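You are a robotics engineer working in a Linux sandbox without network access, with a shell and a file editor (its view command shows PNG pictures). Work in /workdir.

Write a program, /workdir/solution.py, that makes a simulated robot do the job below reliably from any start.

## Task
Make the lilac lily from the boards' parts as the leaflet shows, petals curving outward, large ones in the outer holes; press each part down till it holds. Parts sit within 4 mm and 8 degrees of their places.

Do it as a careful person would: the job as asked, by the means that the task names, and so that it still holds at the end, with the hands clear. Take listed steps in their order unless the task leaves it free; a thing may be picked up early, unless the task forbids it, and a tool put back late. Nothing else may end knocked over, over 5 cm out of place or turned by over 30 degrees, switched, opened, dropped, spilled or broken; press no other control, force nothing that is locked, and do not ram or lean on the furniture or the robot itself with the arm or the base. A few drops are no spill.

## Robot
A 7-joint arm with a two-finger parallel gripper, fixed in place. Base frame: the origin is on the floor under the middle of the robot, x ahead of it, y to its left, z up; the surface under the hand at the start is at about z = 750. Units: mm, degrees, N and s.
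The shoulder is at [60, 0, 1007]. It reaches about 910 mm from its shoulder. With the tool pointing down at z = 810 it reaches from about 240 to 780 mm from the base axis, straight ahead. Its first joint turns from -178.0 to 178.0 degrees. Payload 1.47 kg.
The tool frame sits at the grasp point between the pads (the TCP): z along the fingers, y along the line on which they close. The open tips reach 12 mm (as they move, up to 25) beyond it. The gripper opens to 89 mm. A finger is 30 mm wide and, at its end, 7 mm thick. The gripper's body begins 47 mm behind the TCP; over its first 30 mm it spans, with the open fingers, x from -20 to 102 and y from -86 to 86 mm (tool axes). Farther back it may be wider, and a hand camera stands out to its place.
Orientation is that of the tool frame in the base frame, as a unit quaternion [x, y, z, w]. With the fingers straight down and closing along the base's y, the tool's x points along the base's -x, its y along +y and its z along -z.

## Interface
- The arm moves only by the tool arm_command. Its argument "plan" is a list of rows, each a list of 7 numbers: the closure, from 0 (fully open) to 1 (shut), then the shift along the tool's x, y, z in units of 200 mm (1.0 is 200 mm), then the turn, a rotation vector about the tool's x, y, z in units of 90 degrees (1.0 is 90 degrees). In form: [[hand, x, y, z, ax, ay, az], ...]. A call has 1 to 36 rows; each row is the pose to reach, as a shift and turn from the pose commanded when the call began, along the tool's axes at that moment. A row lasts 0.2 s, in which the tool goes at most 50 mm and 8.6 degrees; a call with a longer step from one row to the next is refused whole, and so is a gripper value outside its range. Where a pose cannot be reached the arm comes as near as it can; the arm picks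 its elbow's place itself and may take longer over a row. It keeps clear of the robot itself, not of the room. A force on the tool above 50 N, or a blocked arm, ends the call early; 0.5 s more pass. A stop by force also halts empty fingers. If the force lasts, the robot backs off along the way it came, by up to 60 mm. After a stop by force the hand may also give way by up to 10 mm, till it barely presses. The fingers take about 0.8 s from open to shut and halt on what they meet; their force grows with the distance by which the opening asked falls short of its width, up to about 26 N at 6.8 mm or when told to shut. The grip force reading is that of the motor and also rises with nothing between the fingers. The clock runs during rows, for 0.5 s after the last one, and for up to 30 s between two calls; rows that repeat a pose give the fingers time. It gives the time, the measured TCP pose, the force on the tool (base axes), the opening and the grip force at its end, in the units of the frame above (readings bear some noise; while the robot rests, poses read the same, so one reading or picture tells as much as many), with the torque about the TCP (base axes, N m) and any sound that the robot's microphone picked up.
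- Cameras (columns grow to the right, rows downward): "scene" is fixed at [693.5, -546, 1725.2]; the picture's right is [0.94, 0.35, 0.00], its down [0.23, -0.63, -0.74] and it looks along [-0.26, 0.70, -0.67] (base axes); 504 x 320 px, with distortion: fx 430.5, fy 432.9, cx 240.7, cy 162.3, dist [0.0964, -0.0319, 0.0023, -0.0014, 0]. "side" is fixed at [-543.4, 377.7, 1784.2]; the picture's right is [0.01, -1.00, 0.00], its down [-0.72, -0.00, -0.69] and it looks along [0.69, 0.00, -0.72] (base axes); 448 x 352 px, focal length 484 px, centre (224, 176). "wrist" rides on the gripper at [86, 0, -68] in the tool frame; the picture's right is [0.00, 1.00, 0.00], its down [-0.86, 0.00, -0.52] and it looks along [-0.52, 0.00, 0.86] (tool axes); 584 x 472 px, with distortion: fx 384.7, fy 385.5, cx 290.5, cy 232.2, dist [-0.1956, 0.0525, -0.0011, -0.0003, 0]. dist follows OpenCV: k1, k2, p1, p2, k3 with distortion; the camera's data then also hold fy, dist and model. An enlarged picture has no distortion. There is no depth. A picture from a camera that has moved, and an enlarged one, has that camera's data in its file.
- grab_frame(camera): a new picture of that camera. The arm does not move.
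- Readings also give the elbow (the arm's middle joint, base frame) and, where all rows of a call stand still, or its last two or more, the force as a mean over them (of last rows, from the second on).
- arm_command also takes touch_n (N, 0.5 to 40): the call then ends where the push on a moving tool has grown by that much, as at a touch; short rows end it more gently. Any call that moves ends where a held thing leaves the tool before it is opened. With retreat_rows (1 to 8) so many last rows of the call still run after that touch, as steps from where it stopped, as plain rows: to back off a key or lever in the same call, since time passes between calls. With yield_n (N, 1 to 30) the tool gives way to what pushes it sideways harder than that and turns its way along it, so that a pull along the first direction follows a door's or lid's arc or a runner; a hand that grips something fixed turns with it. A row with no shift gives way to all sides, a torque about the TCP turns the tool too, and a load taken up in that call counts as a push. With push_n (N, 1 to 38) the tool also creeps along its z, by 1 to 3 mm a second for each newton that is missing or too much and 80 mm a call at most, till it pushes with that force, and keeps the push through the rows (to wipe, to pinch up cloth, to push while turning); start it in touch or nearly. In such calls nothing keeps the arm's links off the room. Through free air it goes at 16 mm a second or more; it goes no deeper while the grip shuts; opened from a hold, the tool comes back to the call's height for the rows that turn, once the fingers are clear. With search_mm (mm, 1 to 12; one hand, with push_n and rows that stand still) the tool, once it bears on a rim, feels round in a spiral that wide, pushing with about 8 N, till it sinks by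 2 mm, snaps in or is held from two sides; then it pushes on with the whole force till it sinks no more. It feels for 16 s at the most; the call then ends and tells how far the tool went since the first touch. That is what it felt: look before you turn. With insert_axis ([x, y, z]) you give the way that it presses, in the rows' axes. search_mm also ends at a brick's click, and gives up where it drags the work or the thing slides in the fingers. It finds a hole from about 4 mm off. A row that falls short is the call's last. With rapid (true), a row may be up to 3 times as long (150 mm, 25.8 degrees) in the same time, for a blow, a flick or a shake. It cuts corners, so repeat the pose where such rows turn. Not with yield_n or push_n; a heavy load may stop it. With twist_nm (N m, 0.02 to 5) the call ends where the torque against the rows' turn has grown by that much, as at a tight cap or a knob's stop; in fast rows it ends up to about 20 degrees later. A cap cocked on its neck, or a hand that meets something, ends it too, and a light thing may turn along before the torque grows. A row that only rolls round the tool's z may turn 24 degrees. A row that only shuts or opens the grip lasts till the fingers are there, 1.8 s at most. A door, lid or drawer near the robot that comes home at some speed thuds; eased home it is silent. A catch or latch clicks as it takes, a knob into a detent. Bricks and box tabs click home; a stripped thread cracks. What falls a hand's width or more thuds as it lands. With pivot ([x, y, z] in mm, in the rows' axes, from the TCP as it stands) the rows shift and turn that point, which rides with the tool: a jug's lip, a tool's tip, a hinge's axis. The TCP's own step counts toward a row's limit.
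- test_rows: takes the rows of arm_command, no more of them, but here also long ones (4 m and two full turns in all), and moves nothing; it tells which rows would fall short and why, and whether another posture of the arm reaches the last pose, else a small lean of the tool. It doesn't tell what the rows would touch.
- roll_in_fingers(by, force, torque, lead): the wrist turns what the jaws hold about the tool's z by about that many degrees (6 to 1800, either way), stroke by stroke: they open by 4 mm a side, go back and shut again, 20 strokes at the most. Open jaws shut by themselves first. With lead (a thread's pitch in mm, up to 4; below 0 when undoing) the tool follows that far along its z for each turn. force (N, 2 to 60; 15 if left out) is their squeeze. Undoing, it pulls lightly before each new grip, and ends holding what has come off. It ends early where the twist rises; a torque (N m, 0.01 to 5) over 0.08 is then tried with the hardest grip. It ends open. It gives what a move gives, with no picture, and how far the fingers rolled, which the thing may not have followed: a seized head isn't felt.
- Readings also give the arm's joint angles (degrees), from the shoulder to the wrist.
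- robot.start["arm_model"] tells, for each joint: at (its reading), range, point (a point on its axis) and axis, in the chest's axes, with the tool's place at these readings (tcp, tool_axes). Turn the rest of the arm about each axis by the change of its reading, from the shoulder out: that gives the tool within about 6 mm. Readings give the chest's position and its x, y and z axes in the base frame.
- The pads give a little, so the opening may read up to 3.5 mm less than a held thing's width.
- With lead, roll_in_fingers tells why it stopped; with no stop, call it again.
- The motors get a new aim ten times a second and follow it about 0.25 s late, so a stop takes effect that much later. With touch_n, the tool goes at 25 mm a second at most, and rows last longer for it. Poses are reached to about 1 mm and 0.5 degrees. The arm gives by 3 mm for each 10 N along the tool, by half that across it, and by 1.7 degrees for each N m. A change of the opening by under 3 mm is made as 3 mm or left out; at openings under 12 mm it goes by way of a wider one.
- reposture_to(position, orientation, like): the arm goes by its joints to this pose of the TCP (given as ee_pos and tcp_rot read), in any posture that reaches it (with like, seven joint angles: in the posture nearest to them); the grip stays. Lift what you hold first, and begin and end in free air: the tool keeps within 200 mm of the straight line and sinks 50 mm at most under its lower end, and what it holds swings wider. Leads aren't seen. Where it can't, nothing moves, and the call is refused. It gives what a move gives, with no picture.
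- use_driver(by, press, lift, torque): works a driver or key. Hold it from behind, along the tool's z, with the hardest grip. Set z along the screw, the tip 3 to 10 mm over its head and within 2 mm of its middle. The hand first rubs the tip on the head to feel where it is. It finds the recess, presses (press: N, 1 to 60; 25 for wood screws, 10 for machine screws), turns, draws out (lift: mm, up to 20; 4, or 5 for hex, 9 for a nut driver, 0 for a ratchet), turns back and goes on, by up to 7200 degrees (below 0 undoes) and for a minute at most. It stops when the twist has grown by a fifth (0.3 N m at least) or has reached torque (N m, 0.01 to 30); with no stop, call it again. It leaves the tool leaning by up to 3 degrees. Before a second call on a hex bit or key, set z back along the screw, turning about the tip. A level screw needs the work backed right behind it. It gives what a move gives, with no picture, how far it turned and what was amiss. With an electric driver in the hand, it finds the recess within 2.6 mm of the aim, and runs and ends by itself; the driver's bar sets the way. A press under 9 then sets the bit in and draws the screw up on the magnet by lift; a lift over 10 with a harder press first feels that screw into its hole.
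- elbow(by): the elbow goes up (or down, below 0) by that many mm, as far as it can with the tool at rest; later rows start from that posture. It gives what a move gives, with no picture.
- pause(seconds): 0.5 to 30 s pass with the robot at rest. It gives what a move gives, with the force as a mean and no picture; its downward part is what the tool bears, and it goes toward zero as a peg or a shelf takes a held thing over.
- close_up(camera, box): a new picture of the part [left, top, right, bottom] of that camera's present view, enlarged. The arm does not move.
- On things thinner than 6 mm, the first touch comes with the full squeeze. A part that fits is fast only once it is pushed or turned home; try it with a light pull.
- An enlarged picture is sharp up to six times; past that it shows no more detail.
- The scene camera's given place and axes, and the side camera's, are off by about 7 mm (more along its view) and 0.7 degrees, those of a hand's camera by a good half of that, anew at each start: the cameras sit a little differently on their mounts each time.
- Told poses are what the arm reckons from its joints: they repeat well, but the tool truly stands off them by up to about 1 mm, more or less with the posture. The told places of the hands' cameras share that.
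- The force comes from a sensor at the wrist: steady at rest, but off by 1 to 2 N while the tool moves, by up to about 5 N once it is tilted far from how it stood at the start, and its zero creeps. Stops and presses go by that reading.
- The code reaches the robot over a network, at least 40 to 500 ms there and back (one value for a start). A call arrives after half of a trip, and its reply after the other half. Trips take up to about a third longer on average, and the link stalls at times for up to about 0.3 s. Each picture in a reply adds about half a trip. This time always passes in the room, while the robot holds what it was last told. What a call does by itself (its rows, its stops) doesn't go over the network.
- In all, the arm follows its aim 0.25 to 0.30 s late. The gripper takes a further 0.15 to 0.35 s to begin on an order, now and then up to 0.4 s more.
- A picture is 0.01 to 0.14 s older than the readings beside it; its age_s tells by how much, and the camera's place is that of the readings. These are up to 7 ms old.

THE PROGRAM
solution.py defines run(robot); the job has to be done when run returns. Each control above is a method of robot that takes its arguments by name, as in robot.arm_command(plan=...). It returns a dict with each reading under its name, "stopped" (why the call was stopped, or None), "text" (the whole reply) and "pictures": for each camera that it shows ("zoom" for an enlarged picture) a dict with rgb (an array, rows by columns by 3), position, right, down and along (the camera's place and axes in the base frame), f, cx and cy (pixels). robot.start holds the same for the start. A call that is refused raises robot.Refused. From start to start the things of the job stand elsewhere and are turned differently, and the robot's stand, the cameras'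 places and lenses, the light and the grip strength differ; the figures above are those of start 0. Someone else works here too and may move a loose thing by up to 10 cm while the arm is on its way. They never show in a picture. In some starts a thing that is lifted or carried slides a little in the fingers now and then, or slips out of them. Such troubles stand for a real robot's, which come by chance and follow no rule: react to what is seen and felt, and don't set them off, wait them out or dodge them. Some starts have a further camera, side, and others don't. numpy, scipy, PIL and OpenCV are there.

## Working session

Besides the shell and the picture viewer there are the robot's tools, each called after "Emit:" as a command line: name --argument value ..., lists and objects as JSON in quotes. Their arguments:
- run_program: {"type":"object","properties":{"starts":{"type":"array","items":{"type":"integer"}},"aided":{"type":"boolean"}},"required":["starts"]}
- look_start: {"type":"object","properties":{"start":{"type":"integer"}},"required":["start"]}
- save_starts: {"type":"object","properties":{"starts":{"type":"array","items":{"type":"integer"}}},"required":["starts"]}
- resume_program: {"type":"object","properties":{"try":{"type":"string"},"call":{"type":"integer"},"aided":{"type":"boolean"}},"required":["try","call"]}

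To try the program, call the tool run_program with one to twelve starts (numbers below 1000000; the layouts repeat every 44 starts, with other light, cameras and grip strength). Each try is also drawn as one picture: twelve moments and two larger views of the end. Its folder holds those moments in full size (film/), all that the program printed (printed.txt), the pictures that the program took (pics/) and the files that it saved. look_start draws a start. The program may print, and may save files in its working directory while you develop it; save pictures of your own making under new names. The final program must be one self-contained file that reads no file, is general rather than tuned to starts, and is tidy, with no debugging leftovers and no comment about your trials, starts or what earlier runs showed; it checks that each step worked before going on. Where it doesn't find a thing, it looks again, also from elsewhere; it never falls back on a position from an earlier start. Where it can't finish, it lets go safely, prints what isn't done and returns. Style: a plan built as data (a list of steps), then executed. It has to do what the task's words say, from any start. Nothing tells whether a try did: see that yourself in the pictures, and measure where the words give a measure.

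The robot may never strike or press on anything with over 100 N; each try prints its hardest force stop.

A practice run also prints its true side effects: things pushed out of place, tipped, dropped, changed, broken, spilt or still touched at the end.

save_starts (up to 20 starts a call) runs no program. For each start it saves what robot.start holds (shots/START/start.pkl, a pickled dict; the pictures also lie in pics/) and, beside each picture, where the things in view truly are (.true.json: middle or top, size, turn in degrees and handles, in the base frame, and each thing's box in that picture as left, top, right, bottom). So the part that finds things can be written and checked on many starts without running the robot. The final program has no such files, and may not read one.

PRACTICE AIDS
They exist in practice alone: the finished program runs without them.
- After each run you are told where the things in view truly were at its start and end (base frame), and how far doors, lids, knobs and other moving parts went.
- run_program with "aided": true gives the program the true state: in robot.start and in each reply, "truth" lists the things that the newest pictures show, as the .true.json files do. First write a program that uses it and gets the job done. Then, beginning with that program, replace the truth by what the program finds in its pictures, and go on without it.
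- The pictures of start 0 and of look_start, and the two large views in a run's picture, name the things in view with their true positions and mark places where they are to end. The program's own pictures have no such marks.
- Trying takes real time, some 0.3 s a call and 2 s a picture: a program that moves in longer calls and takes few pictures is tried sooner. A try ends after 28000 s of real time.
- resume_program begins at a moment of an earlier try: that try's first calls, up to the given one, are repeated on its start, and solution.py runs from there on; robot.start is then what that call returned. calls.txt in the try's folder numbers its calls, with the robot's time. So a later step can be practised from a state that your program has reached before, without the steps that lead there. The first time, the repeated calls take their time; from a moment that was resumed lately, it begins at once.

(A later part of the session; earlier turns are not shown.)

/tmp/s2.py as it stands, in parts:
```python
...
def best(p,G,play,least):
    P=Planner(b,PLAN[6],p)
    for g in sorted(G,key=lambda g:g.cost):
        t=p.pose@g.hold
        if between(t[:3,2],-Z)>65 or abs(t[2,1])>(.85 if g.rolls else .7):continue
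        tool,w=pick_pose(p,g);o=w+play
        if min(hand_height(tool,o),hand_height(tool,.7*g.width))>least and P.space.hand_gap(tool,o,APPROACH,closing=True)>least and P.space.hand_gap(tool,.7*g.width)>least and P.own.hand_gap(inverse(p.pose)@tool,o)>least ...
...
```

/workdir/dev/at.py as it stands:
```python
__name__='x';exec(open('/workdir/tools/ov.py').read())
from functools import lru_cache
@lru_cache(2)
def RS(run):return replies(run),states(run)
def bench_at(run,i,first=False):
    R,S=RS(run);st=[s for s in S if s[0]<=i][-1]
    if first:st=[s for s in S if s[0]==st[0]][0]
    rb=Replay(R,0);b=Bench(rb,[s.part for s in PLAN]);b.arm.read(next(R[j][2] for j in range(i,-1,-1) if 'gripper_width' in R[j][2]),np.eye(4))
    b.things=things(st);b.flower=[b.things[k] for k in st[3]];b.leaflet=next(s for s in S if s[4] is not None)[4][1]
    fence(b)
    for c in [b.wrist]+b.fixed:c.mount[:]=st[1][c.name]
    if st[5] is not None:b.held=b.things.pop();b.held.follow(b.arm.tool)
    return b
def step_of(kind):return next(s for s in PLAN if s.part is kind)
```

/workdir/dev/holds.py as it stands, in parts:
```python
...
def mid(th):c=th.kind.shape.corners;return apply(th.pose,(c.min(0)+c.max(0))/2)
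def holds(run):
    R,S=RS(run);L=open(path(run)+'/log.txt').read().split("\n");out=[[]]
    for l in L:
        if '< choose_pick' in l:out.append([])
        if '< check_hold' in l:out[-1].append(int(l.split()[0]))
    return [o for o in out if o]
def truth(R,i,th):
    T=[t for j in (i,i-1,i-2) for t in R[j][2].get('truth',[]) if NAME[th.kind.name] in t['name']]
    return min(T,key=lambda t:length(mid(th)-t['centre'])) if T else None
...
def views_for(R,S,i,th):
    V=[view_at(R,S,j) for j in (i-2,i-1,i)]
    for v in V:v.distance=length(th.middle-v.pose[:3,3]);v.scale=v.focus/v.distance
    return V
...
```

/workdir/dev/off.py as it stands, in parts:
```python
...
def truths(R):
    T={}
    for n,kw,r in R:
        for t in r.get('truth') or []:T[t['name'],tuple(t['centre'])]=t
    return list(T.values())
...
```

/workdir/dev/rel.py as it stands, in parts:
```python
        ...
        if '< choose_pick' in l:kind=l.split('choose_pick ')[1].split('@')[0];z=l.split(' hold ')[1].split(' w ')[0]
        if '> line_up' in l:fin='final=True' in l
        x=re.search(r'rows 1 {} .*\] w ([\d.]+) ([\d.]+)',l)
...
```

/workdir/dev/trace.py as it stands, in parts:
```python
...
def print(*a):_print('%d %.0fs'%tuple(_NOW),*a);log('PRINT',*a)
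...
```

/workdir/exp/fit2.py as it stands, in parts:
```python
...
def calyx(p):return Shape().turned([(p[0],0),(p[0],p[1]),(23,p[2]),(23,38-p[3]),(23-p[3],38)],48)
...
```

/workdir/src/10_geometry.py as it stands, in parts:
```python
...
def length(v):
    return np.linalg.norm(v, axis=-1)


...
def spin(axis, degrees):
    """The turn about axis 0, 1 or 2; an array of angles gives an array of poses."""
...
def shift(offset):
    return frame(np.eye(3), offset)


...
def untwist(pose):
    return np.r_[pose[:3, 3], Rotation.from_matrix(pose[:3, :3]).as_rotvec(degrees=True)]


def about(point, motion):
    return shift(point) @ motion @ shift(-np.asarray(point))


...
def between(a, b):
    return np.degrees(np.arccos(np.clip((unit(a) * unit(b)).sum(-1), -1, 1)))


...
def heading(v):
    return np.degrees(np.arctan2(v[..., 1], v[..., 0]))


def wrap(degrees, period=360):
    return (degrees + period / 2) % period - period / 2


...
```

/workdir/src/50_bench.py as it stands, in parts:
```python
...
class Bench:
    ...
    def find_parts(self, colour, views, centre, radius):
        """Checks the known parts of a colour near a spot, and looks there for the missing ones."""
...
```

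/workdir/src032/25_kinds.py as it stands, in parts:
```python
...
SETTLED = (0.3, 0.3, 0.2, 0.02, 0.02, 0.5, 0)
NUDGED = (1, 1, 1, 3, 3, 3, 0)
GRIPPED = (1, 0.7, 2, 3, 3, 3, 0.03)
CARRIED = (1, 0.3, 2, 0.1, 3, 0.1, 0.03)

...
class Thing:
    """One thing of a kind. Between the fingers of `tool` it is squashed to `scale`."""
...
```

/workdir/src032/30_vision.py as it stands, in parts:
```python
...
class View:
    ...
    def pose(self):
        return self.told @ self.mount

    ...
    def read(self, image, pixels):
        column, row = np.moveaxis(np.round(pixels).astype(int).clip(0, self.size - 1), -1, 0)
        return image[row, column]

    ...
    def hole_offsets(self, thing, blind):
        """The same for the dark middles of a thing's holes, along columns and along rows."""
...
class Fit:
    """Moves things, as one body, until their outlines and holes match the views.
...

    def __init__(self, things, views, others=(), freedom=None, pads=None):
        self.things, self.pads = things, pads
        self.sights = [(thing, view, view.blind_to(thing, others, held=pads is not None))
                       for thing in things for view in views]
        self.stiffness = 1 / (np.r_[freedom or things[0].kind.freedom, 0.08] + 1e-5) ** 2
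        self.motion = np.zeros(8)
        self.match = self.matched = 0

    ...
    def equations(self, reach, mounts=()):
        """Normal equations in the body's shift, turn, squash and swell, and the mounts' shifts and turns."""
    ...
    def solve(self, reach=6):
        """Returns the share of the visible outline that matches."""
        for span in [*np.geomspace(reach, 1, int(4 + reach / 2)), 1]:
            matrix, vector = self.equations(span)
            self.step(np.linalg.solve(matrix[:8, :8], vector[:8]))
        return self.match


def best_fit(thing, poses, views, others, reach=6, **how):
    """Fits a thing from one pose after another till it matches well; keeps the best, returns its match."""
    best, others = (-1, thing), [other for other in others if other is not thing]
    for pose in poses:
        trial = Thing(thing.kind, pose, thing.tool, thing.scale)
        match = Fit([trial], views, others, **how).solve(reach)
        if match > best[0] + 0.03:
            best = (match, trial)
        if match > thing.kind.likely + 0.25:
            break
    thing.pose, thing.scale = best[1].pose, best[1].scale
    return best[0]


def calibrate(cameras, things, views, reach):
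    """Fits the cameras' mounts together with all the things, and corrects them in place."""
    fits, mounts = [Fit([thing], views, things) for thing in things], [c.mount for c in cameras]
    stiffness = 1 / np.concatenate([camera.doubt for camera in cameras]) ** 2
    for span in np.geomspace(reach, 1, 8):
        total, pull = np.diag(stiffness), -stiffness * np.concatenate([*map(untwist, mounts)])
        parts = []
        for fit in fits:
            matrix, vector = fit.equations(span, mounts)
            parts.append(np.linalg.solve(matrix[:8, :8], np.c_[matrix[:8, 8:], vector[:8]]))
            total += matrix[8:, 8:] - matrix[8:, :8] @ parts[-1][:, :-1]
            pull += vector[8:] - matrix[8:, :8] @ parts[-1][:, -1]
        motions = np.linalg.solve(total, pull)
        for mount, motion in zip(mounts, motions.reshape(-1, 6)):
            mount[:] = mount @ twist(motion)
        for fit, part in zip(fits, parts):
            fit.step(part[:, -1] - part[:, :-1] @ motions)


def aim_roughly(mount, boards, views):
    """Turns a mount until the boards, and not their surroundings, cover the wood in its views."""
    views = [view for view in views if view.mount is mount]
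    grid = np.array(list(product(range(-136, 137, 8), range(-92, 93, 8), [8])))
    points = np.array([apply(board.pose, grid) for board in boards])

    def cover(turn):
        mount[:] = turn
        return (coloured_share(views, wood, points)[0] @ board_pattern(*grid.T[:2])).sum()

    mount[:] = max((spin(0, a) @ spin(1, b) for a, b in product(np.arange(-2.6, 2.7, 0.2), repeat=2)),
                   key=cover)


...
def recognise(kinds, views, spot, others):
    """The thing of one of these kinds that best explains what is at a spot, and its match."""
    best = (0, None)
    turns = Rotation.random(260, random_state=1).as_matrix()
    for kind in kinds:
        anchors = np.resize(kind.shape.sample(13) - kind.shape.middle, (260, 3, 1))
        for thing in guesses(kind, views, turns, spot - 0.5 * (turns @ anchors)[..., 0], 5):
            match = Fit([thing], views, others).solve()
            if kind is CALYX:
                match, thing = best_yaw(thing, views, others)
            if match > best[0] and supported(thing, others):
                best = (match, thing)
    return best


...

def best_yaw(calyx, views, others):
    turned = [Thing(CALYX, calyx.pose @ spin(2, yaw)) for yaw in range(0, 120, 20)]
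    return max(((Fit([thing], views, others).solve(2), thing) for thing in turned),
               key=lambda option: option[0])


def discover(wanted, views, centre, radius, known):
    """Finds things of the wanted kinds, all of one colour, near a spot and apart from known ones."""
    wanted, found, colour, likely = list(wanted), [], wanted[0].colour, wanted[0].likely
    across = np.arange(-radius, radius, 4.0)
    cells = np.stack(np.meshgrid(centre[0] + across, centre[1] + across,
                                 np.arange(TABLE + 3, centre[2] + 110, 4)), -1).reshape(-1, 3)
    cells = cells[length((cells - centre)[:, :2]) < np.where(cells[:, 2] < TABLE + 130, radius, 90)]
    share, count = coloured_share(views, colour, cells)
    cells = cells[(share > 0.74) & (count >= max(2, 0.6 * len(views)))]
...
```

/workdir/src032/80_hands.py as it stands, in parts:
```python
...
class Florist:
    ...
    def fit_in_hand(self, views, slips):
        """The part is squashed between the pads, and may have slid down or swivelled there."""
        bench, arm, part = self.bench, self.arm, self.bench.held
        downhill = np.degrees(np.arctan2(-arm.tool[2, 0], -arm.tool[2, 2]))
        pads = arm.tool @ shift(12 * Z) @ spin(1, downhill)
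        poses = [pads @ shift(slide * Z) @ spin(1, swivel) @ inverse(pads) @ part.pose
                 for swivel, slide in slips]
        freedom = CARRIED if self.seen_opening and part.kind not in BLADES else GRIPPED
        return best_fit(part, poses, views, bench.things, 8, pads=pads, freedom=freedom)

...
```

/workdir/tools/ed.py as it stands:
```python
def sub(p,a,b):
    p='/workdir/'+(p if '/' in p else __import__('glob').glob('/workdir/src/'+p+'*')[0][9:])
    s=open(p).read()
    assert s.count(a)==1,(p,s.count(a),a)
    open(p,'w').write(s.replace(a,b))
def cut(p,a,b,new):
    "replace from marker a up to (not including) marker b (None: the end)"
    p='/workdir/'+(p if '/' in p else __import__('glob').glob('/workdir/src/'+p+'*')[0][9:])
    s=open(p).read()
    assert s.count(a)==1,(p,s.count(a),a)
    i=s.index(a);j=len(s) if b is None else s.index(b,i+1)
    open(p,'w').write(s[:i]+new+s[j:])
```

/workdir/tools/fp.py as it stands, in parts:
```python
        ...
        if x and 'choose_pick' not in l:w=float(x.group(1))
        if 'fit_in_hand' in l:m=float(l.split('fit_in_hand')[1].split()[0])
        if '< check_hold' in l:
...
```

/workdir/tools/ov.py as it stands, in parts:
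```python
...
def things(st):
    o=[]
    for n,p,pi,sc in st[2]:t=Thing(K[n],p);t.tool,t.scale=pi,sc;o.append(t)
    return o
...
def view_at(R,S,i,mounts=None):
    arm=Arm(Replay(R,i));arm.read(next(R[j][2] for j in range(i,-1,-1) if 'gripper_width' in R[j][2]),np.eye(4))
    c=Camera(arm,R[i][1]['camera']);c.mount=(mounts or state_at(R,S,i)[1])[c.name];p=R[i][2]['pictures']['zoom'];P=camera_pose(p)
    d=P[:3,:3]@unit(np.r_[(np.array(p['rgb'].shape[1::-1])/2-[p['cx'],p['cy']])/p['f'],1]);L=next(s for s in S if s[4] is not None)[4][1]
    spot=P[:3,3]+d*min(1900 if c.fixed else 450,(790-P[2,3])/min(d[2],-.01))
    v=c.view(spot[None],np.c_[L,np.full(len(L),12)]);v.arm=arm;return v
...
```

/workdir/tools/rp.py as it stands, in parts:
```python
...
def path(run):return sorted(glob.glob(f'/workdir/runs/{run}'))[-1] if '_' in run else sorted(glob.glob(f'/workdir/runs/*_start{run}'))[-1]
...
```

View /workdir/view/m.png

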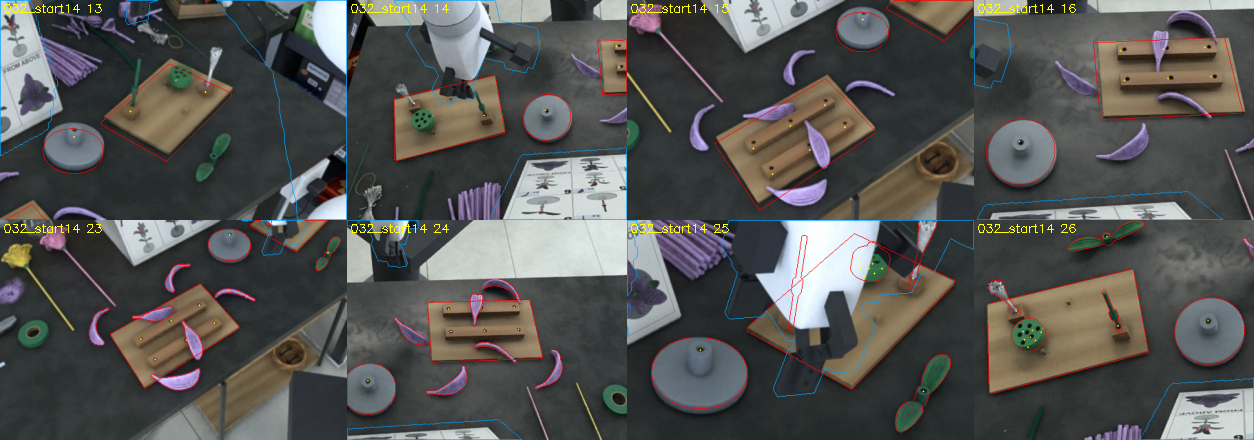

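```bash
cd /workdir && sed -n 13,24p tools/ov.py; sed -n '/^class View/,/def mark_hand/p' src/30_vision.py; cat > /tmp/c.py <<'E'
exec(open('/workdir/dev/holds.py').read())
run='032_start14';R,S=RS(run);o={'scene':'','side':''}
for j in range(23,330):
    if R[j][0]!='close_up' or R[j][1]['camera']=='wrist':continue
    b=bench_at(run,max(j,26));v=view_at(R,S,j);v.distance=length(b.flower[0].middle-v.pose[:3,3]);v.scale=v.focus/v.distance
    f=Fit(b.things[:3],[v],b.things,SETTLED);f.equations(1);p=R[j][2]['pictures']['zoom'];bx=R[j][1]['box']
    o[R[j][1]['camera']]+=' %d:%.2f(%dx%d)'%(j,f.match,bx[2]-bx[0],bx[3]-bx[1])
print(o)
for c in('scene','side'):print({k:v for k,v in R[0][2]['pictures'][c].items() if k!='rgb'})
for j in (24,110,159):print(R[j][1],{k:v for k,v in R[j][2]['pictures']['zoom'].items() if k!='rgb'})
E
OMP_NUM_THREADS=1 python /tmp/c.py
```

```text
class Replay:
    def __init__(s,R,i):s.start=R[0][2];s.r=R[i][2]
    def close_up(s,**k):return s.r
def state_at(R,S,i):
    while i+1<len(R) and R[i+1][0]=='close_up':i+=1
    return ([s for s in S if s[0]==i][-1:] or [s for s in S if s[0]<i][-1:] or S[:1])[0]
def view_at(R,S,i,mounts=None):
    arm=Arm(Replay(R,i));arm.read(next(R[j][2] for j in range(i,-1,-1) if 'gripper_width' in R[j][2]),np.eye(4))
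    c=Camera(arm,R[i][1]['camera']);c.mount=(mounts or state_at(R,S,i)[1])[c.name];p=R[i][2]['pictures']['zoom'];P=camera_pose(p)
    d=P[:3,:3]@unit(np.r_[(np.array(p['rgb'].shape[1::-1])/2-[p['cx'],p['cy']])/p['f'],1]);L=next(s for s in S if s[4] is not None)[4][1]
    spot=P[:3,3]+d*min(1900 if c.fixed else 450,(790-P[2,3])/min(d[2],-.01))
    v=c.view(spot[None],np.c_[L,np.full(len(L),12)]);v.arm=arm;return v
class View:
    """An undistorted picture of a spot. `mount` is the correction of its camera's `told` pose."""

    def __init__(self, picture, told, mount, spot):
        self.rgb = cv2.GaussianBlur(picture["rgb"].astype(np.float32), (0, 0), 0.7)
        self.channels = cv2.split(self.rgb)
        self.size = np.array(self.rgb.shape[1::-1])
        self.focus, self.centre = picture["f"], np.array([picture["cx"], picture["cy"]]) - 0.5
        self.told, self.mount = told, mount
        self.distance = length(spot - self.pose[:3, 3])
        self.scale = self.focus / self.distance
        self.masks, self.fields = {}, {}
        self.hidden, self.hides_held = np.zeros((2, *self.rgb.shape[:2]), np.uint8)

    def mark_hand(self, tool, corners):
{'scene': ' 23:0.67(217x189) 25:0.50(129x82) 29:0.36(84x53) 39:0.36(84x54) 41:0.56(123x108) 45:0.50(84x84) 50:0.44(84x73) 53:0.54(123x108) 64:0.54(84x71) 72:0.51(134x114) 76:0.08(84x54) 86:0.00(84x54) 88:0.54(123x108) 92:0.54(84x81) 97:0.56(84x69) 104:0.55(84x71) 109:0.45(84x54) 118:0.58(123x108) 128:0.39(96x98) 137:0.73(186x138) 141:0.00(84x54) 151:0.00(84x53) 153:0.53(123x108) 158:0.54(84x63) 164:0.56(84x54) 176:0.53(84x73) 184:0.56(142x116) 188:0.68(84x53) 198:0.54(84x54) 200:0.60(123x109) 207:0.37(84x63) 212:0.28(84x53) 215:0.16(119x99) 222:0.57(84x68) 225:0.48(119x98) 234:0.24(130x108) 239:0.00(84x53) 249:0.00(84x53) 251:0.00(122x108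) 256:0.00(84x71) 263:0.00(84x65) 266:0.05(147x140) 273:0.01(85x88) 276:0.06(147x140) 281:0.00(84x54) 291:0.00(84x53) 293:0.24(122x108) 297:0.86(84x75) 302:0.84(84x63) 313:0.62(84x75) 321:0.71(147x118) 326:0.07(84x53)', 'side': ' 24:0.50(210x191) 26:0.54(186x98) 30:0.33(75x58) 40:0.17(75x58) 42:0.46(157x155) 46:0.65(74x82) 51:0.55(75x73) 54:0.43(157x155) 65:0.49(86x93) 73:0.43(176x169) 77:0.10(75x59) 87:0.00(75x59) 89:0.43(157x155) 93:0.61(77x74) 98:0.66(74x65) 105:0.36(87x94) 110:0.56(74x59) 119:0.37(157x155) 129:0.20(88x81) 138:0.29(149x142) 142:0.00(75x59) 152:0.00(74x59) 154:0.44(157x155) 159:0.49(75x62) 165:0.65(75x59) 177:0.50(93x99) 185:0.41(191x181) 189:0.82(75x59) 199:0.53(74x59) 201:0.39(157x155) 208:0.39(74x78) 213:0.72(74x70) 216:0.58(163x153) 223:0.35(90x91) 226:0.55(162x153) 235:0.43(173x166) 240:0.49(75x58) 250:0.26(74x59) 252:0.42(158x156) 257:0.58(76x69) 264:0.61(74x64) 267:0.39(146x136) 274:0.02(87x85) 277:0.15(145x137) 282:0.18(74x59) 292:0.12(74x59) 294:0.37(158x156) 298:0.54(74x59) 303:0.74(74x59) 314:0.48(99x106) 322:0.37(205x193) 327:0.22(74x59)'}
{'position': array([-266.4,  320.4, 1537.2]), 'right': array([ 0.2, -1. ,  0. ]), 'down': array([-0.7, -0.1, -0.7]), 'along': array([ 0.7,  0.1, -0.7]), 'f': 349.1, 'cx': 240.7, 'cy': 162.3, 'fy': 351.0, 'dist': array([ 0.1, -0. ,  0. , -0. ,  0. ]), 'model': 'radial', 'age_s': 0.079}
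{'position': array([ 696.9,  693.6, 1634.3]), 'right': array([-0.7,  0.7,  0. ]), 'down': array([ 0.6,  0.6, -0.6]), 'along': array([-0.4, -0.4, -0.8]), 'f': 387.9, 'cx': 224.0, 'cy': 176.0, 'age_s': 0.078}
{'camera': 'side', 'box': [191, 107, 401, 298]} {'position': array([ 696.9,  693.6, 1634.3]), 'right': array([-0.7,  0.7,  0. ]), 'down': array([ 0.6,  0.6, -0.6]), 'along': array([-0.4, -0.4, -0.8]), 'f': 714.9, 'cx': 91.3, 'cy': 127.2, 'age_s': 0.047}
{'camera': 'side', 'box': [36, 226, 110, 285]} {'position': array([ 696.9,  693.6, 1634.3]), 'right': array([-0.7,  0.7,  0. ]), 'down': array([ 0.6,  0.6, -0.6]), 'along': array([-0.4, -0.4, -0.8]), 'f': 2314.4, 'cx': 1124.9, 'cy': -298.3, 'age_s': 0.096}
{'camera': 'side', 'box': [148, 189, 223, 251]} {'position': array([ 696.9,  693.6, 1634.3]), 'right': array([-0.7,  0.7,  0. ]), 'down': array([ 0.6,  0.6, -0.6]), 'along': array([-0.4, -0.4, -0.8]), 'f': 2202.5, 'cx': 442.6, 'cy': -73.8, 'age_s': 0.073}
```

```bash
cd /workdir && OMP_NUM_THREADS=1 python tools/ov.py 4 0.75 032_start14:46,93,159,165,177,213,303,110
```

```text
(no output)
```

View /workdir/view/m.png

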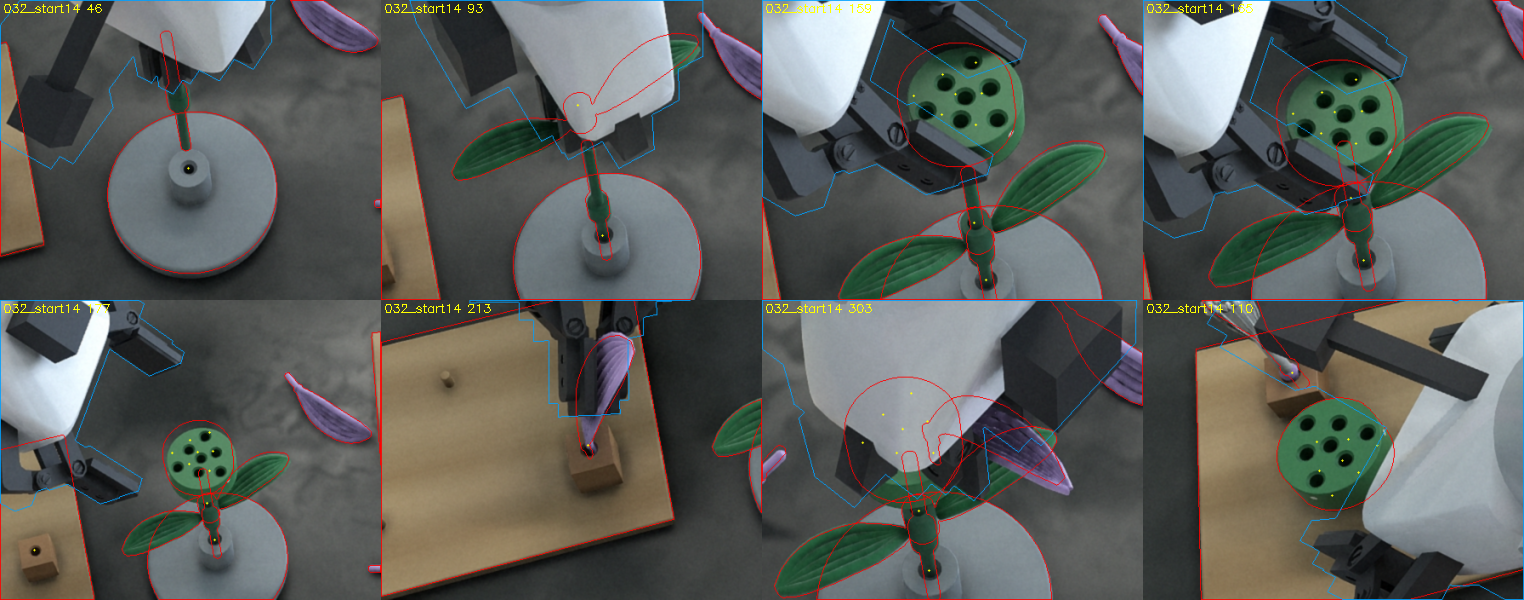

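```bash
cd /workdir && cat dev/replay.py; cat > /tmp/c.py <<'E'
exec(open('/workdir/dev/holds.py').read())
for run in sys.argv[2:]:
  R,S=RS(run);n=S[0][0];b=bench_at(run,n);cams=[b.wrist,*b.fixed];M={c.name:c.mount for c in cams}
  V=[view_at(R,S,j,M) for j in range(n+1) if R[j][0]=='close_up'];T=truths(R[:n+1])
  def rep():
    o=[]
    for c in cams:
        f=Fit(b.things,[v for v in V if v.mount is c.mount],b.things,SETTLED);f.equations(1);o.append('%.2f'%f.match)
    print(run,o,[untwist(c.mount) for c in cams],b.things[2].pose[:3,3])
  rep()
  for r in (3,10,3):calibrate(cams,b.things,V,r);rep()
E
OMP_NUM_THREADS=1 python /tmp/c.py x 032_start14 032_start27 032_start13| sed "s/array//g; s/'//g; s/  */ /g"
```

```text
# replay.py RUN : runs the dev build against recorded replies, in runs/rep_<start>
import sys,os,runpy;sys.path.insert(0,'/workdir/tools')
from rp import *
R=replies(sys.argv[1])
class Done(BaseException):pass
class Robot:
    class Refused(Exception):pass
    start=R[0][2];n=0
    def __getattr__(s,name):
        def call(**kw):
            s.n+=1
            if s.n>=len(R) or R[s.n][0]!=name:raise Done()
            return R[s.n][2]
        return call
d='/workdir/runs/rep_'+sys.argv[1].split('start')[-1];os.makedirs(d,exist_ok=True);os.chdir(d)
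try:runpy.run_path('/workdir/solution.py')['run'](Robot())
except Done:pass
032_start14 [0.68, 0.70, 0.65] [([-3.4, -4.4, -0.3, -0.3, 0.3, -0. ]), ([ 4.6, 4.8, -8.3, -0.4, -0.5, -0.3]), ([ 8.1, 7.9, -0.7, 0.5, -0.5, -0.1])] [483.7 395.3 749.9]
032_start14 [0.69, 0.71, 0.65] [([-3.3, -4.1, -0.5, -0.3, 0.3, -0. ]), ([ 4.6, 5.6, -8.2, -0.3, -0.5, -0.3]), ([ 5.3, 3.5, -0.1, 0.2, -0.4, -0.1])] [483.8 395.3 749.9]
032_start14 [0.69, 0.71, 0.64] [([-3.3, -4.1, -0.5, -0.3, 0.3, -0. ]), ([ 4.9, 5.4, -8.4, -0.3, -0.5, -0.3]), ([ 7.2, 7.3, -0.6, 0.4, -0.5, -0.1])] [483.7 395.4 749.9]
032_start14 [0.69, 0.71, 0.65] [([-3.3, -4. , -0.6, -0.3, 0.3, -0. ]), ([ 4.6, 5. , -8.6, -0.4, -0.5, -0.3]), ([ 5.8, 4.2, -0.2, 0.3, -0.4, -0.1])] [483.8 395.3 750. ]
032_start27 [0.76, 0.77, 0.69] [([-0.2, -2.9, -4.2, -0.1, -0.4, 0.3]), ([ 2. , 4.5, 5.2, 0.6, 0.4, -0. ]), ([ 7.5, -3.1, -0. , -0.2, -0. , -0. ])] [507.4 -63.2 749.9]
032_start27 [0.76, 0.77, 0.69] [([-0.2, -2.9, -4.2, -0.1, -0.4, 0.3]), ([ 2.2, 4.6, 5.1, 0.6, 0.4, -0. ]), ([ 6.4, -1.9, -0.9, -0.1, 0. , -0. ])] [507.4 -63.2 749.9]
032_start27 [0.75, 0.77, 0.68] [([-0.2, -3. , -4.2, -0.2, -0.4, 0.3]), ([ 2.5, 4.6, 5. , 0.6, 0.3, -0. ]), ([12.1, -5. , 0.7, -0.3, -0.2, 0.1])] [507.4 -63.1 750. ]
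032_start27 [0.76, 0.77, 0.69] [([-0.1, -2.8, -4.2, -0.1, -0.4, 0.3]), ([ 2.3, 3.7, 5. , 0.6, 0.4, -0. ]), ([ 5.1, -2.4, -0.7, -0.2, 0.1, -0.1])] [507.4 -63.2 750. ]
032_start13 [0.81, 0.89, 0.80] [([-1.3, 3.5, -2.7, -0.1, -0.6, 0.1]), ([-3.1, 1.9, 4.6, -0.1, 0.3, -0.8]), ([ 5.1, 0.1, -5.3, -0.4, -0.4, 0.2])] [533. 323.4 749.9]
032_start13 [0.81, 0.89, 0.80] [([-1.3, 3.6, -2.8, -0.1, -0.6, 0.1]), ([-3.2, 1.8, 4.7, -0.1, 0.3, -0.8]), ([ 4.7, -1. , -5.6, -0.5, -0.4, 0.2])] [533. 323.3 749.9]
032_start13 [0.82, 0.89, 0.80] [([-1.3, 3.6, -2.8, -0.1, -0.6, 0.1]), ([-3.1, 1.9, 4.8, -0.1, 0.3, -0.8]), ([ 4.9, 0. , -4.9, -0.4, -0.4, 0.2])] [533. 323.3 749.9]
032_start13 [0.81, 0.89, 0.80] [([-1.3, 3.7, -2.9, -0.1, -0.6, 0.1]), ([-3.1, 1.7, 4.7, -0.1, 0.3, -0.8]), ([ 5.2, -0.5, -5.4, -0.5, -0.4, 0.2])] [533. 323.3 749.9]
```

```bash
cd /workdir && cat > dev/recal.py <<'E'
exec(open('/workdir/dev/holds.py').read())
import inspect as I
src=open('/workdir/src/30_vision.py').read();src=src[src.index('def calibrate'):src.index('def aim_roughly')]
if 'things, views' in src:exec(src.replace('things, views, reach','fits, reach').replace('fits, mounts = [Fit([thing], views, things) for thing in things], ','mounts = '))
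for run in sys.argv[2:]:
  R,S=RS(run);n=S[0][0];b=bench_at(run,n);cams=[b.wrist,*b.fixed];M={c.name:c.mount for c in cams};L=open(path(run)+'/log.txt').read().split('\n')
  V=[view_at(R,S,j,M) for j in range(n+1) if R[j][0]=='close_up']
  last=[j for j in range(len(R)) if R[j][0]=='close_up'][-5:];V2=[view_at(R,S,j,M) for j in last];b2=bench_at(run,last[-1])
  calls=[];fin=False
  for l in L:
      if '> line_up' in l:fin='final=True' in l
      if fin and 'fit_in_hand' in l and 'petal' in l:calls.append(int(l.split()[0]));fin=False
  def rep():
    o=[]
    for i in calls:
        bb=bench_at(run,i,True);th=bb.held;t=truth(R,i,th);W=[view_at(R,S,j,M) for j in (i-2,i-1,i)]
        for v in W:v.distance=length(th.middle-v.pose[:3,3]);v.scale=v.focus/v.distance
        for _ in range(2):m=Fit([th],W,bb.things,GRIPPED,th.tool@shift(12*Z)).solve(4)
        o.append((m,wrap(heading(th.pose[:3,0])-t['yaw']),between(th.pose[:3,2],Z)-t['tilt']))
    o=np.array(o);print(run,'match %.2f'%o[:,0].mean(),'yaw',o[:,1],'tilt',o[:,2],[untwist(c.mount)[:3] for c in cams])
  rep()
  fits=lambda:[Fit([t],V,b.things) for t in b.things]+[Fit([t],V2,b2.things) for t in b2.things if t.kind not in (LARGE,SMALL,STAMENS)]
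  calibrate(cams,fits(),4);rep()
  calibrate(cams,fits()+[Fit([t],V2,b2.things) for t in b2.things if t.kind is LARGE],4);rep()
E
(OMP_NUM_THREADS=1 timeout 570 python dev/recal.py x 032_start14 032_start27 032_start23 032_start13 > /tmp/r1.txt 2>&1 &  OMP_NUM_THREADS=1 timeout 570 python dev/recal.py x 032_start21 031_start1 032_start22 031_start11 > /tmp/r2.txt 2>&1; wait); cat /tmp/r1.txt /tmp/r2.txt | sed "s/array//g; s/'//g; s/  */ /g"
```

```text
032_start14 match 0.67 yaw [64.5 -0.9 -1. -0.5 1.8 -3.1 -4.8] tilt [ 3.7 -1.8 1.4 0.8 -0.4 0.3 0.9] [([-3.4, -4.4, -0.3]), ([ 4.6, 4.8, -8.3]), ([ 8.1, 7.9, -0.7])]
032_start14 match 0.68 yaw [62.2 -2.5 -1.6 -0.6 1.6 -3. -5. ] tilt [ 3.6 0.4 1.7 -0.6 -0.4 0.6 0.9] [([-3.2, -3.7, -0.7]), ([ 5.4, 5.9, -8.5]), ([ 5.6, 3. , -0.3])]
032_start14 match 0.69 yaw [61. -2.6 -2. -2.2 1.7 -3.6 -4.7] tilt [ 3.4 -1.3 1.9 -1.4 -0.1 0.5 0.8] [([-3.2, -3.4, -0.8]), ([ 5.1, 7.1, -8. ]), ([ 2.4, -1.2, 0.2])]
032_start27 match 0.76 yaw [-15.2 -0.4 -1.4 -0.5 -56.4 -64.9 -1.6 -0.4 0.8] tilt [ -2.2 1.1 0.9 -0.7 -43.5 -54.3 0.3 0.9 0.2] [([-0.2, -2.9, -4.2]), ([2. , 4.5, 5.2]), ([ 7.5, -3.1, -0. ])]
032_start27 match 0.75 yaw [-15.5 0.4 -1.1 -0.6 -56.1 -67.3 -1.3 -0.1 1.3] tilt [ -2.4 0.7 0.9 -0.7 -43.7 -53.4 0.1 0.7 0.3] [([-0.3, -2.3, -4.6]), ([1.9, 4.6, 4.9]), ([ 6.3, -0.8, -1. ])]
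032_start27 match 0.74 yaw [-16.3 -1. -0. -0.4 -56.5 -69.7 -1.4 -0.9 0.5] tilt [ -2.9 1.2 0.7 -0.4 -43.7 -53.7 0.2 0.6 0.3] [([-0.1, -2. , -4.7]), ([1.6, 4.3, 4.7]), ([4.5, 2. , 0.6])]
032_start23 match 0.80 yaw [-4.4 -1.1 -1.6 -0.7 -1.5 2.6 -8.8] tilt [-1. 0.1 1.7 0.7 1.1 1.3 2.6] [([-0.1, 0.2, 2.7]), ([-3.6, -2.4, 4.5]), ([-1. , 2.6, -0.2])]
032_start23 match 0.81 yaw [-2. -1.2 -1. -0.7 -1. 1.6 -8.8] tilt [-0.9 -0. 1.2 0.7 0.9 1. 3. ] [([-0.1, 0.5, 2.6]), ([-3.8, -1.6, 4.5]), ([-0.8, 2.6, -0.3])]
032_start23 match 0.81 yaw [ 0.6 -1.3 -1.1 -0.8 -1.6 1.8 -9.3] tilt [-0.7 -0.3 1.3 0.8 1.1 1. 2.5] [([0.1, 0.5, 2.6]), ([-3.3, -1.6, 4.8]), ([-0.6, 2.1, -0.3])]
032_start13 match 0.79 yaw [ 0.6 -0.7 -1.2 0.9 0.8 -4.8 -1.7] tilt [-0.3 1.1 2.6 0.5 0.1 1.9 1.3] [([-1.3, 3.5, -2.7]), ([-3.1, 1.9, 4.6]), ([ 5.1, 0.1, -5.3])]
032_start13 match 0.80 yaw [ 0.5 -0.3 -1.8 0.9 0.9 -2.5 -1.5] tilt [0. 0.6 2.5 0.4 0.4 1.3 1.1] [([-1.4, 4. , -3. ]), ([-2.3, 3.3, 5.5]), ([ 5.8, 1.3, -4.8])]
032_start13 match 0.81 yaw [ 0.4 -0.3 -1.3 0.8 0.9 -2.3 -1.7] tilt [0.1 0.6 1.6 0.4 0.3 1.3 1.2] [([-1.4, 4.1, -3. ]), ([-2.2, 3.5, 5.6]), ([ 6. , 1.7, -4.6])]
032_start21 match 0.76 yaw [-52.7 4.1 -0.8 0. -0.4 2.5 1.9] tilt [2.2 2.4 0.6 1.2 0.3 0.6 1.6] [([ 1.9, -2.2, -5.3]), ([ 3.1, -8.1, 3. ]), ([ 1.2, -1.2, -8.9])]
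032_start21 match 0.77 yaw [-44.9 4.1 -0.8 -0.2 -1.1 2.6 1.6] tilt [1.9 2.3 0.7 0.6 0.3 0.5 1.8] [([ 1.8, -2.1, -5.5]), ([ 3.4, -8.2, 2.9]), ([ 1.3, -1. , -8.6])]
032_start21 match 0.77 yaw [-49.6 4.2 -1.1 -0.2 -1. 2.7 1.7] tilt [2.1 2.5 1. 0.9 0.3 0.6 1.5] [([ 1.9, -2. , -5.6]), ([ 3.5, -8.2, 2.9]), ([ 0.9, -1.3, -8.8])]
031_start1 match 0.82 yaw [-4.2 -0.6 0.3 -0.2 1.2 -2.2 -1.4] tilt [-0.2 0.5 0.5 0.4 -0.1 -1.3 1.4] [([-1.8, -2.7, 1.9]), ([-1.4, 1.5, 2.1]), ([-0.9, 3.2, -7. ])]
031_start1 match 0.81 yaw [-5.1 -0.5 0.3 0. 1.1 -2.3 -1.5] tilt [-0.3 0.5 0.6 0.9 -0. -1.5 1.3] [([-1.9, -2.8, 1.9]), ([-1.3, 1.8, 2.3]), ([-0.4, 4. , -6.6])]
031_start1 match 0.81 yaw [-4.2 -0.6 0.5 -0.2 1.5 -2.3 -1.8] tilt [-0.2 0.6 0.5 0.9 0.3 -1.5 1.3] [([-1.8, -2.8, 1.9]), ([-0.6, 2. , 2.5]), ([ 0.1, 3.2, -6.7])]
032_start22 match 0.86 yaw [ 2.8 -0.3 -0.3 1. -1.3 2.7 -0.9] tilt [-0.3 0.1 0.2 -0.1 -0.4 -0.7 0.4] [([ 3.3, 0.5, -1.9]), ([-0.4, -1.5, -0.3]), ([ 3. , -4.5, -4.5])]
032_start22 match 0.86 yaw [ 3.5 -0.3 -0.1 1.5 -1.3 2.6 -0.8] tilt [-0.2 0.1 0.2 0.5 -0.4 -0.7 0.4] [([ 3.3, 0.6, -1.9]), ([-0.3, -0.9, -0.2]), ([ 3.1, -4.5, -4.4])]
032_start22 match 0.86 yaw [ 3.5 -0.7 -0.3 1.1 -1.3 3. -0.8] tilt [-0.1 -0.3 0.7 0.4 -0.3 -0.9 0.3] [([ 3.4, 0.7, -2. ]), ([ 0.5, -1.2, 0.1]), ([ 3.3, -4. , -4. ])]
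031_start11 match 0.75 yaw [ -0.1 -0.1 1.9 1.4 -1.5 -72.9 3. -0.5] tilt [ 0.9 0.4 0.7 -0.4 0.6 -46.3 0.1 -0.6] [([-2. , 1.4, 9.3]), ([-4.1, 2. , -5. ]), ([-0.1, 0.4, -3.5])]
031_start11 match 0.74 yaw [ -0.2 0.1 2. 1.2 -1.9 -70.9 2.9 -0.4] tilt [ 1. 0.4 0.3 -0.5 0.8 -49.8 0.1 -0.6] [([-2.1, 1.8, 9.2]), ([-3.9, 2.5, -5.1]), ([-0.3, 0.1, -3.8])]
031_start11 match 0.73 yaw [ 0.2 -0.2 1.8 2.2 -1.2 -71.7 2.8 -0.8] tilt [ 1. 0.2 0.6 -0. 0.6 -48.9 0.3 -0.7] [([-2.2, 1.6, 9.1]), ([-3.6, 1.4, -5.6]), ([ 0.3, -0.3, -3.9])]
```

```bash
cd /workdir && grep -n "HOLE_PATCH =" -A2 src/30_vision.py; sed -n '/def blind_to/,/def edge_offsets/p' src/30_vision.py | head -30; cat > /tmp/cy.py <<'E'
exec(open('/workdir/dev/holds.py').read())
def votes_for(calyx, views, others, pads=None):
    yaws, votes = np.arange(-60, 60, 2), np.zeros(60)
    for view in views:
        copy = Thing(CALYX, calyx.pose)
        fit = Fit([copy], [view], others, (3,3,3,.5,.5,.5,0), pads)
        fit.solve(4)
        for k, yaw in enumerate(yaws):
            offsets = view.hole_offsets(Thing(CALYX, copy.pose @ spin(2, yaw)), fit.sights[0][2])[:, 5]
            votes[k] += np.nansum(np.exp(-(length(offsets.reshape(2, -1).T) / view.scale / 1.5) ** 2))
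    return yaws,votes
for d in sorted(glob.glob('/workdir/runs/03[012]_start*'))[int(sys.argv[1][1])::2]:
    run=d.split('/')[-1];R,S=RS(run);L=open(d+'/log.txt').read().split('\n');o=''
    calls=sorted({int(l.split()[0]) for l in L if 'fit_in_hand' in l and 'calyx' in l})
    for i in calls[-3:]:
        b=bench_at(run,i,True);th=b.held
        if th is None:continue
        t=truth(R,i,th);V=views_for(R,S,i,th)
        if t is None:continue
        e=(heading(th.pose[:3,0])-t['yaw']+60)%120-60
        y,v=votes_for(th,V,b.things,th.tool@shift(12*Z))
        o+=' | %d tilt %d err %.0f->%.0f  %.1f/%.1f'%(i,t['tilt'],e,e+y[v.argmax()],v.max(),v[30])
    print(run[2:],o)
E
(OMP_NUM_THREADS=1 timeout 550 python /tmp/cy.py x0 > /tmp/r1.txt 2>&1 &  OMP_NUM_THREADS=1 timeout 550 python /tmp/cy.py x1 > /tmp/r2.txt 2>&1; wait); cat /tmp/r1.txt /tmp/r2.txt
```

```text
3:HOLE_PATCH = np.array([(x, y, 0) for x, y in product(np.linspace(-5.5, 5.5, 15), repeat=2)
4-                       if np.hypot(x, y) < 5.7])
5-
    def blind_to(self, thing, others, held):
        """Where the outline of a thing cannot be told from the fingers or from other things."""
        blind = np.zeros_like(self.hidden)
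        depth = self.project(thing.middle)[1]
        for other in others:
            hides = other.kind.freedom is LOOSE and self.project(other.middle)[1] < depth
            if other is not thing and (hides or other.kind.colour in (thing.kind.colour, lilac)):
                blind |= self.silhouette(other)
        blind = cv2.dilate(blind, None, iterations=int(1.5 * self.focus / depth) + 1)
        return blind | (self.hides_held if held else self.hidden)

    def edge_offsets(self, thing, blind, reach):
0_start16  | 164 tilt 1 err -0->-0  13.3/13.3 | 170 tilt 1 err -0->-0  7.8/7.8 | 175 tilt 0 err -0->2  9.2/8.8
0_start4  | 154 tilt 1 err 0->0  14.3/14.3 | 160 tilt 2 err 1->-1  9.1/8.7 | 165 tilt 1 err 1->-1  8.2/7.8
1_start1  | 112 tilt 1 err 1->1  5.3/5.3 | 118 tilt 0 err 0->2  6.7/6.6 | 123 tilt 0 err 0->-2  3.5/3.0
1_start12  | 164 tilt 0 err 0->0  11.3/11.3 | 171 tilt 1 err 0->0  4.8/4.8 | 176 tilt 1 err 0->0  9.5/9.5
1_start3  | 113 tilt 0 err 0->0  6.2/6.2 | 120 tilt 1 err -0->-0  6.2/6.2 | 125 tilt 0 err -0->-0  5.2/5.2
1_start52  | 143 tilt 0 err -0->-0  14.8/14.8 | 150 tilt 1 err 0->0  9.1/9.1 | 155 tilt 1 err 0->0  11.4/11.4
2_start13  | 156 tilt 91 err 1->-59  0.0/0.0 | 163 tilt 1 err -1->-1  4.5/4.5 | 168 tilt 2 err -1->-1  4.5/4.5
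2_start15  | 146 tilt 0 err 1->3  9.5/9.3 | 152 tilt 1 err 0->0  13.6/13.6 | 157 tilt 0 err 0->0  11.8/11.8
2_start19  | 111 tilt 0 err -0->-0  4.0/4.0 | 117 tilt 2 err -0->-0  5.8/5.8 | 122 tilt 0 err -0->-0  6.2/6.2
2_start21  | 162 tilt 1 err -0->-0  12.4/12.4 | 168 tilt 1 err -0->-0  14.0/14.0 | 173 tilt 1 err -0->-0  14.2/14.2
2_start23  | 199 tilt 1 err 0->2  12.2/12.2 | 205 tilt 0 err -0->-0  4.0/4.0 | 210 tilt 0 err -0->2  5.2/5.1
2_start26  | 157 tilt 1 err -0->-0  6.1/6.1 | 163 tilt 1 err -0->-0  6.2/6.2 | 168 tilt 1 err -0->-0  10.1/10.1
0_start29  | 132 tilt 4 err -2->-0  13.5/13.2 | 138 tilt 0 err -2->-0  6.6/6.2 | 143 tilt 0 err -2->-0  6.5/6.2
0_start8  | 144 tilt 0 err 0->0  15.5/15.5 | 151 tilt 0 err 0->0  8.9/8.9 | 156 tilt 0 err 0->0  9.9/9.9
1_start11  | 130 tilt 1 err -1->-1  8.6/8.6 | 136 tilt 1 err 0->0  9.1/9.1 | 141 tilt 1 err 0->0  8.8/8.8
1_start2  | 131 tilt 1 err -0->-0  8.6/8.6 | 137 tilt 0 err 0->0  10.2/10.2 | 142 tilt 1 err 0->0  9.4/9.4
1_start5  | 110 tilt 1 err 0->0  6.1/6.1 | 116 tilt 1 err 0->34  0.0/0.0 | 121 tilt 1 err 0->0  1.0/1.0
1_start9  | 134 tilt 1 err -0->-0  5.7/5.7 | 141 tilt 1 err 0->0  11.1/11.1 | 148 tilt 1 err 0->0  10.1/10.1
2_start14  | 152 tilt 90 err 58->-2  0.0/0.0 | 159 tilt 1 err -21->1  8.5/1.9 | 165 tilt 1 err -20->-0  8.9/2.0
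2_start18  | 148 tilt 1 err -0->-0  9.5/9.5 | 154 tilt 2 err -1->1  1.9/1.9 | 159 tilt 1 err -1->1  2.8/1.9
2_start20  | 142 tilt 0 err -0->-0  10.7/10.7 | 148 tilt 1 err -0->-0  12.0/12.0 | 153 tilt 1 err -1->-1  9.6/9.6
2_start22  | 158 tilt 90 err 0->2  1.0/0.7 | 165 tilt 2 err -5->1  1.7/1.1 | 170 tilt 1 err -5->1  1.7/1.2
2_start25  | 114 tilt 1 err -1->-1  6.0/6.0 | 120 tilt 1 err -1->3  4.6/3.2 | 125 tilt 3 err 0->6  4.8/4.1
2_start27  | 210 tilt 1 err -1->1  9.8/9.7 | 216 tilt 1 err -1->1  9.6/9.5 | 221 tilt 1 err -2->0  8.4/8.3
```

```bash
cd /workdir && cat > /tmp/e.py <<'E'
from ed import *
sub('30','''        match = Fit([trial], views, others, **how).solve(reach)
        if match > best[0] + 0.03:''','''        match = Fit([trial], views, others, freedom, pads).solve(reach)
        if thing.kind is CALYX and match > 0.3 and turn_to_holes(trial, views, others, pads):
            match = Fit([trial], views, others, freedom, pads).solve(2)
        if match > best[0] + 0.03:''')
sub('30','''def best_fit(thing, poses, views, others, reach=6, **how):''','''def turn_to_holes(calyx, views, others, pads):
    """Turns a calyx round its axis if that explains its holes clearly better; tells whether it did."""
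    turns, votes = spin(2, np.r_[0:60:2, -60:0:2]), np.zeros(60)
    for view in views:
        copy = Thing(CALYX, calyx.pose)
        fit = Fit([copy], [view], others, SHIFTED, pads)
        fit.solve(4)
        for k, turn in enumerate(turns):
            offsets = view.hole_offsets(Thing(CALYX, copy.pose @ turn), fit.sights[0][2])[:, 5]
            votes[k] += np.nansum(np.exp(-(length(offsets.reshape(2, -1).T) / view.scale / 1.5) ** 2))
    better = votes.max() > votes[0] + 1.5
    if better:
        calyx.pose = calyx.pose @ turns[votes.argmax()]
    return better


def best_fit(thing, poses, views, others, reach=6, freedom=None, pads=None):''')
sub('30','''            match = Fit([thing], views, others).solve()
            if kind is CALYX:
                match, thing = best_yaw(thing, views, others)
''','''            upside_down = [thing.pose @ about(28 * Z, spin(0, 180))] if kind is CALYX else []
            match = best_fit(thing, [thing.pose, *upside_down], views, others)
''')
cut('30','def best_yaw','def discover','')
sub('25','NUDGED = (1, 1, 1, 3, 3, 3, 0)\n','NUDGED = (1, 1, 1, 3, 3, 3, 0)\nSHIFTED = (3, 3, 3, 0.5, 0.5, 0.5, 0)\n')
sub('80','bench.things, 8, pads=pads, freedom=freedom)','bench.things, 8, freedom, pads)')
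E
PYTHONPATH=tools python /tmp/e.py; cat > dev/green.py <<'E'
exec(open('/workdir/dev/holds.py').read())
for d in sorted(glob.glob('/workdir/runs/03[012]_start*'))[int(sys.argv[1][1])::2]:
    run=d.split('/')[-1];R,S=RS(run);n=S[0][0];b=bench_at(run,n);M={c.name:c.mount for c in [b.wrist,*b.fixed]}
    C=[j for j in range(n+1) if R[j][0]=='close_up'];sb=b.the(STEM_BOARD)
    V=min(([view_at(R,S,j,M) for j in c] for c in (C[-14:-9],C[-7:-2])),key=lambda V:sum(length(v.pose[:3,3]+400*v.pose[:3,2]-sb.middle) for v in V[:3]))
    b.things=[t for t in b.things if t.kind.colour not in (green,white)];t0=time.process_time();b.find_parts(green,V,sb.middle,270);o=''
    for th in b.things:
        if th.kind.colour is green:
            t=next(filter(None,(truth(R,j,th) for j in range(n,2,-1))));o+=' | %s %.1f tilt %.0f/%d'%(th.kind.name,length(mid(th)-t['centre']),between(th.pose[:3,2],Z),t['tilt'])+(' yaw %.0f'%((heading(th.pose[:3,0])-t['yaw']+60)%120-60) if th.kind is CALYX else '')
    print(run[2:],'cpu %.0f'%(time.process_time()-t0),o)
E
(OMP_NUM_THREADS=1 timeout 550 python dev/green.py x0 > /tmp/r1.txt 2>&1 &  OMP_NUM_THREADS=1 timeout 550 python dev/green.py x1 > /tmp/r2.txt 2>&1; wait); cat /tmp/r1.txt /tmp/r2.txt
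```

```text
0_start16 cpu 3  | stem 0.7 tilt 2/2 | calyx 0.4 tilt 0/0 yaw 0 | leaf pair 0.8 tilt 0/0
0_start4 cpu 3  | stem 0.5 tilt 2/2 | calyx 0.7 tilt 1/0 yaw -1 | leaf pair 1.7 tilt 1/0
1_start1 cpu 2  | stem 1.5 tilt 2/2 | calyx 0.7 tilt 2/0 yaw 1 | leaf pair 0.5 tilt 0/0
1_start12 cpu 3  | stem 0.9 tilt 2/2 | calyx 0.1 tilt 1/0 yaw -0 | leaf pair 0.6 tilt 0/0
1_start3 cpu 2  | stem 1.0 tilt 2/2 | calyx 0.4 tilt 1/0 yaw -0 | leaf pair 0.6 tilt 0/0
1_start52 cpu 2  | stem 2.6 tilt 1/2 | calyx 1.3 tilt 1/0 yaw -0 | leaf pair 1.5 tilt 1/0
2_start13 cpu 2  | stem 0.6 tilt 1/2 | calyx 0.5 tilt 88/90 yaw -1 | leaf pair 1.0 tilt 1/0
2_start15 cpu 3  | stem 0.9 tilt 2/2 | calyx 1.4 tilt 1/0 yaw 0 | leaf pair 1.2 tilt 0/0
2_start19 cpu 2  | stem 0.8 tilt 2/2 | calyx 0.6 tilt 0/0 yaw -0 | leaf pair 0.5 tilt 0/0
2_start21 cpu 7  | stem 1.7 tilt 1/2 | leaf pair 0.6 tilt 1/0 | calyx 0.6 tilt 3/0 yaw 0
2_start23 cpu 2  | stem 1.2 tilt 2/2 | calyx 1.0 tilt 2/0 yaw 0 | leaf pair 1.0 tilt 76/77
2_start26 cpu 3  | stem 1.4 tilt 2/2 | calyx 1.7 tilt 1/0 yaw -1 | leaf pair 1.2 tilt 1/0
0_start29 cpu 2  | stem 1.3 tilt 2/2 | calyx 1.1 tilt 1/0 yaw -0 | leaf pair 0.5 tilt 0/0
0_start8 cpu 2  | stem 1.4 tilt 2/2 | calyx 0.1 tilt 1/0 yaw -0 | leaf pair 1.1 tilt 1/0
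1_start11 cpu 3  | stem 1.1 tilt 2/2 | calyx 1.0 tilt 1/0 yaw 0 | leaf pair 1.1 tilt 1/0
1_start2 cpu 2  | stem 1.4 tilt 2/2 | calyx 0.5 tilt 1/0 yaw -0 | leaf pair 0.4 tilt 0/0
1_start5 cpu 3  | stem 1.0 tilt 2/2 | calyx 1.0 tilt 2/0 yaw 0 | leaf pair 1.6 tilt 0/0
1_start9 cpu 2  | stem 0.5 tilt 2/2 | calyx 0.9 tilt 2/0 yaw 0 | leaf pair 1.3 tilt 1/0
2_start14 cpu 2  | stem 1.7 tilt 2/2 | calyx 16.9 tilt 179/0 yaw -43 | leaf pair 1.6 tilt 2/0
2_start18 cpu 3  | stem 1.4 tilt 2/2 | calyx 1.4 tilt 2/0 yaw -0 | leaf pair 1.2 tilt 2/2
2_start20 cpu 2  | stem 1.1 tilt 2/2 | calyx 1.2 tilt 1/0 yaw 0 | leaf pair 0.4 tilt 0/0
2_start22 cpu 2  | stem 0.4 tilt 2/2 | calyx 0.6 tilt 2/0 yaw -0 | leaf pair 0.9 tilt 1/0
2_start25 cpu 2  | stem 1.6 tilt 2/2 | calyx 1.0 tilt 1/0 yaw -0 | leaf pair 0.4 tilt 1/0
2_start27 cpu 4  | stem 1.5 tilt 2/2 | leaf pair 0.5 tilt 1/0 | calyx 1.0 tilt 1/0 yaw 0
```

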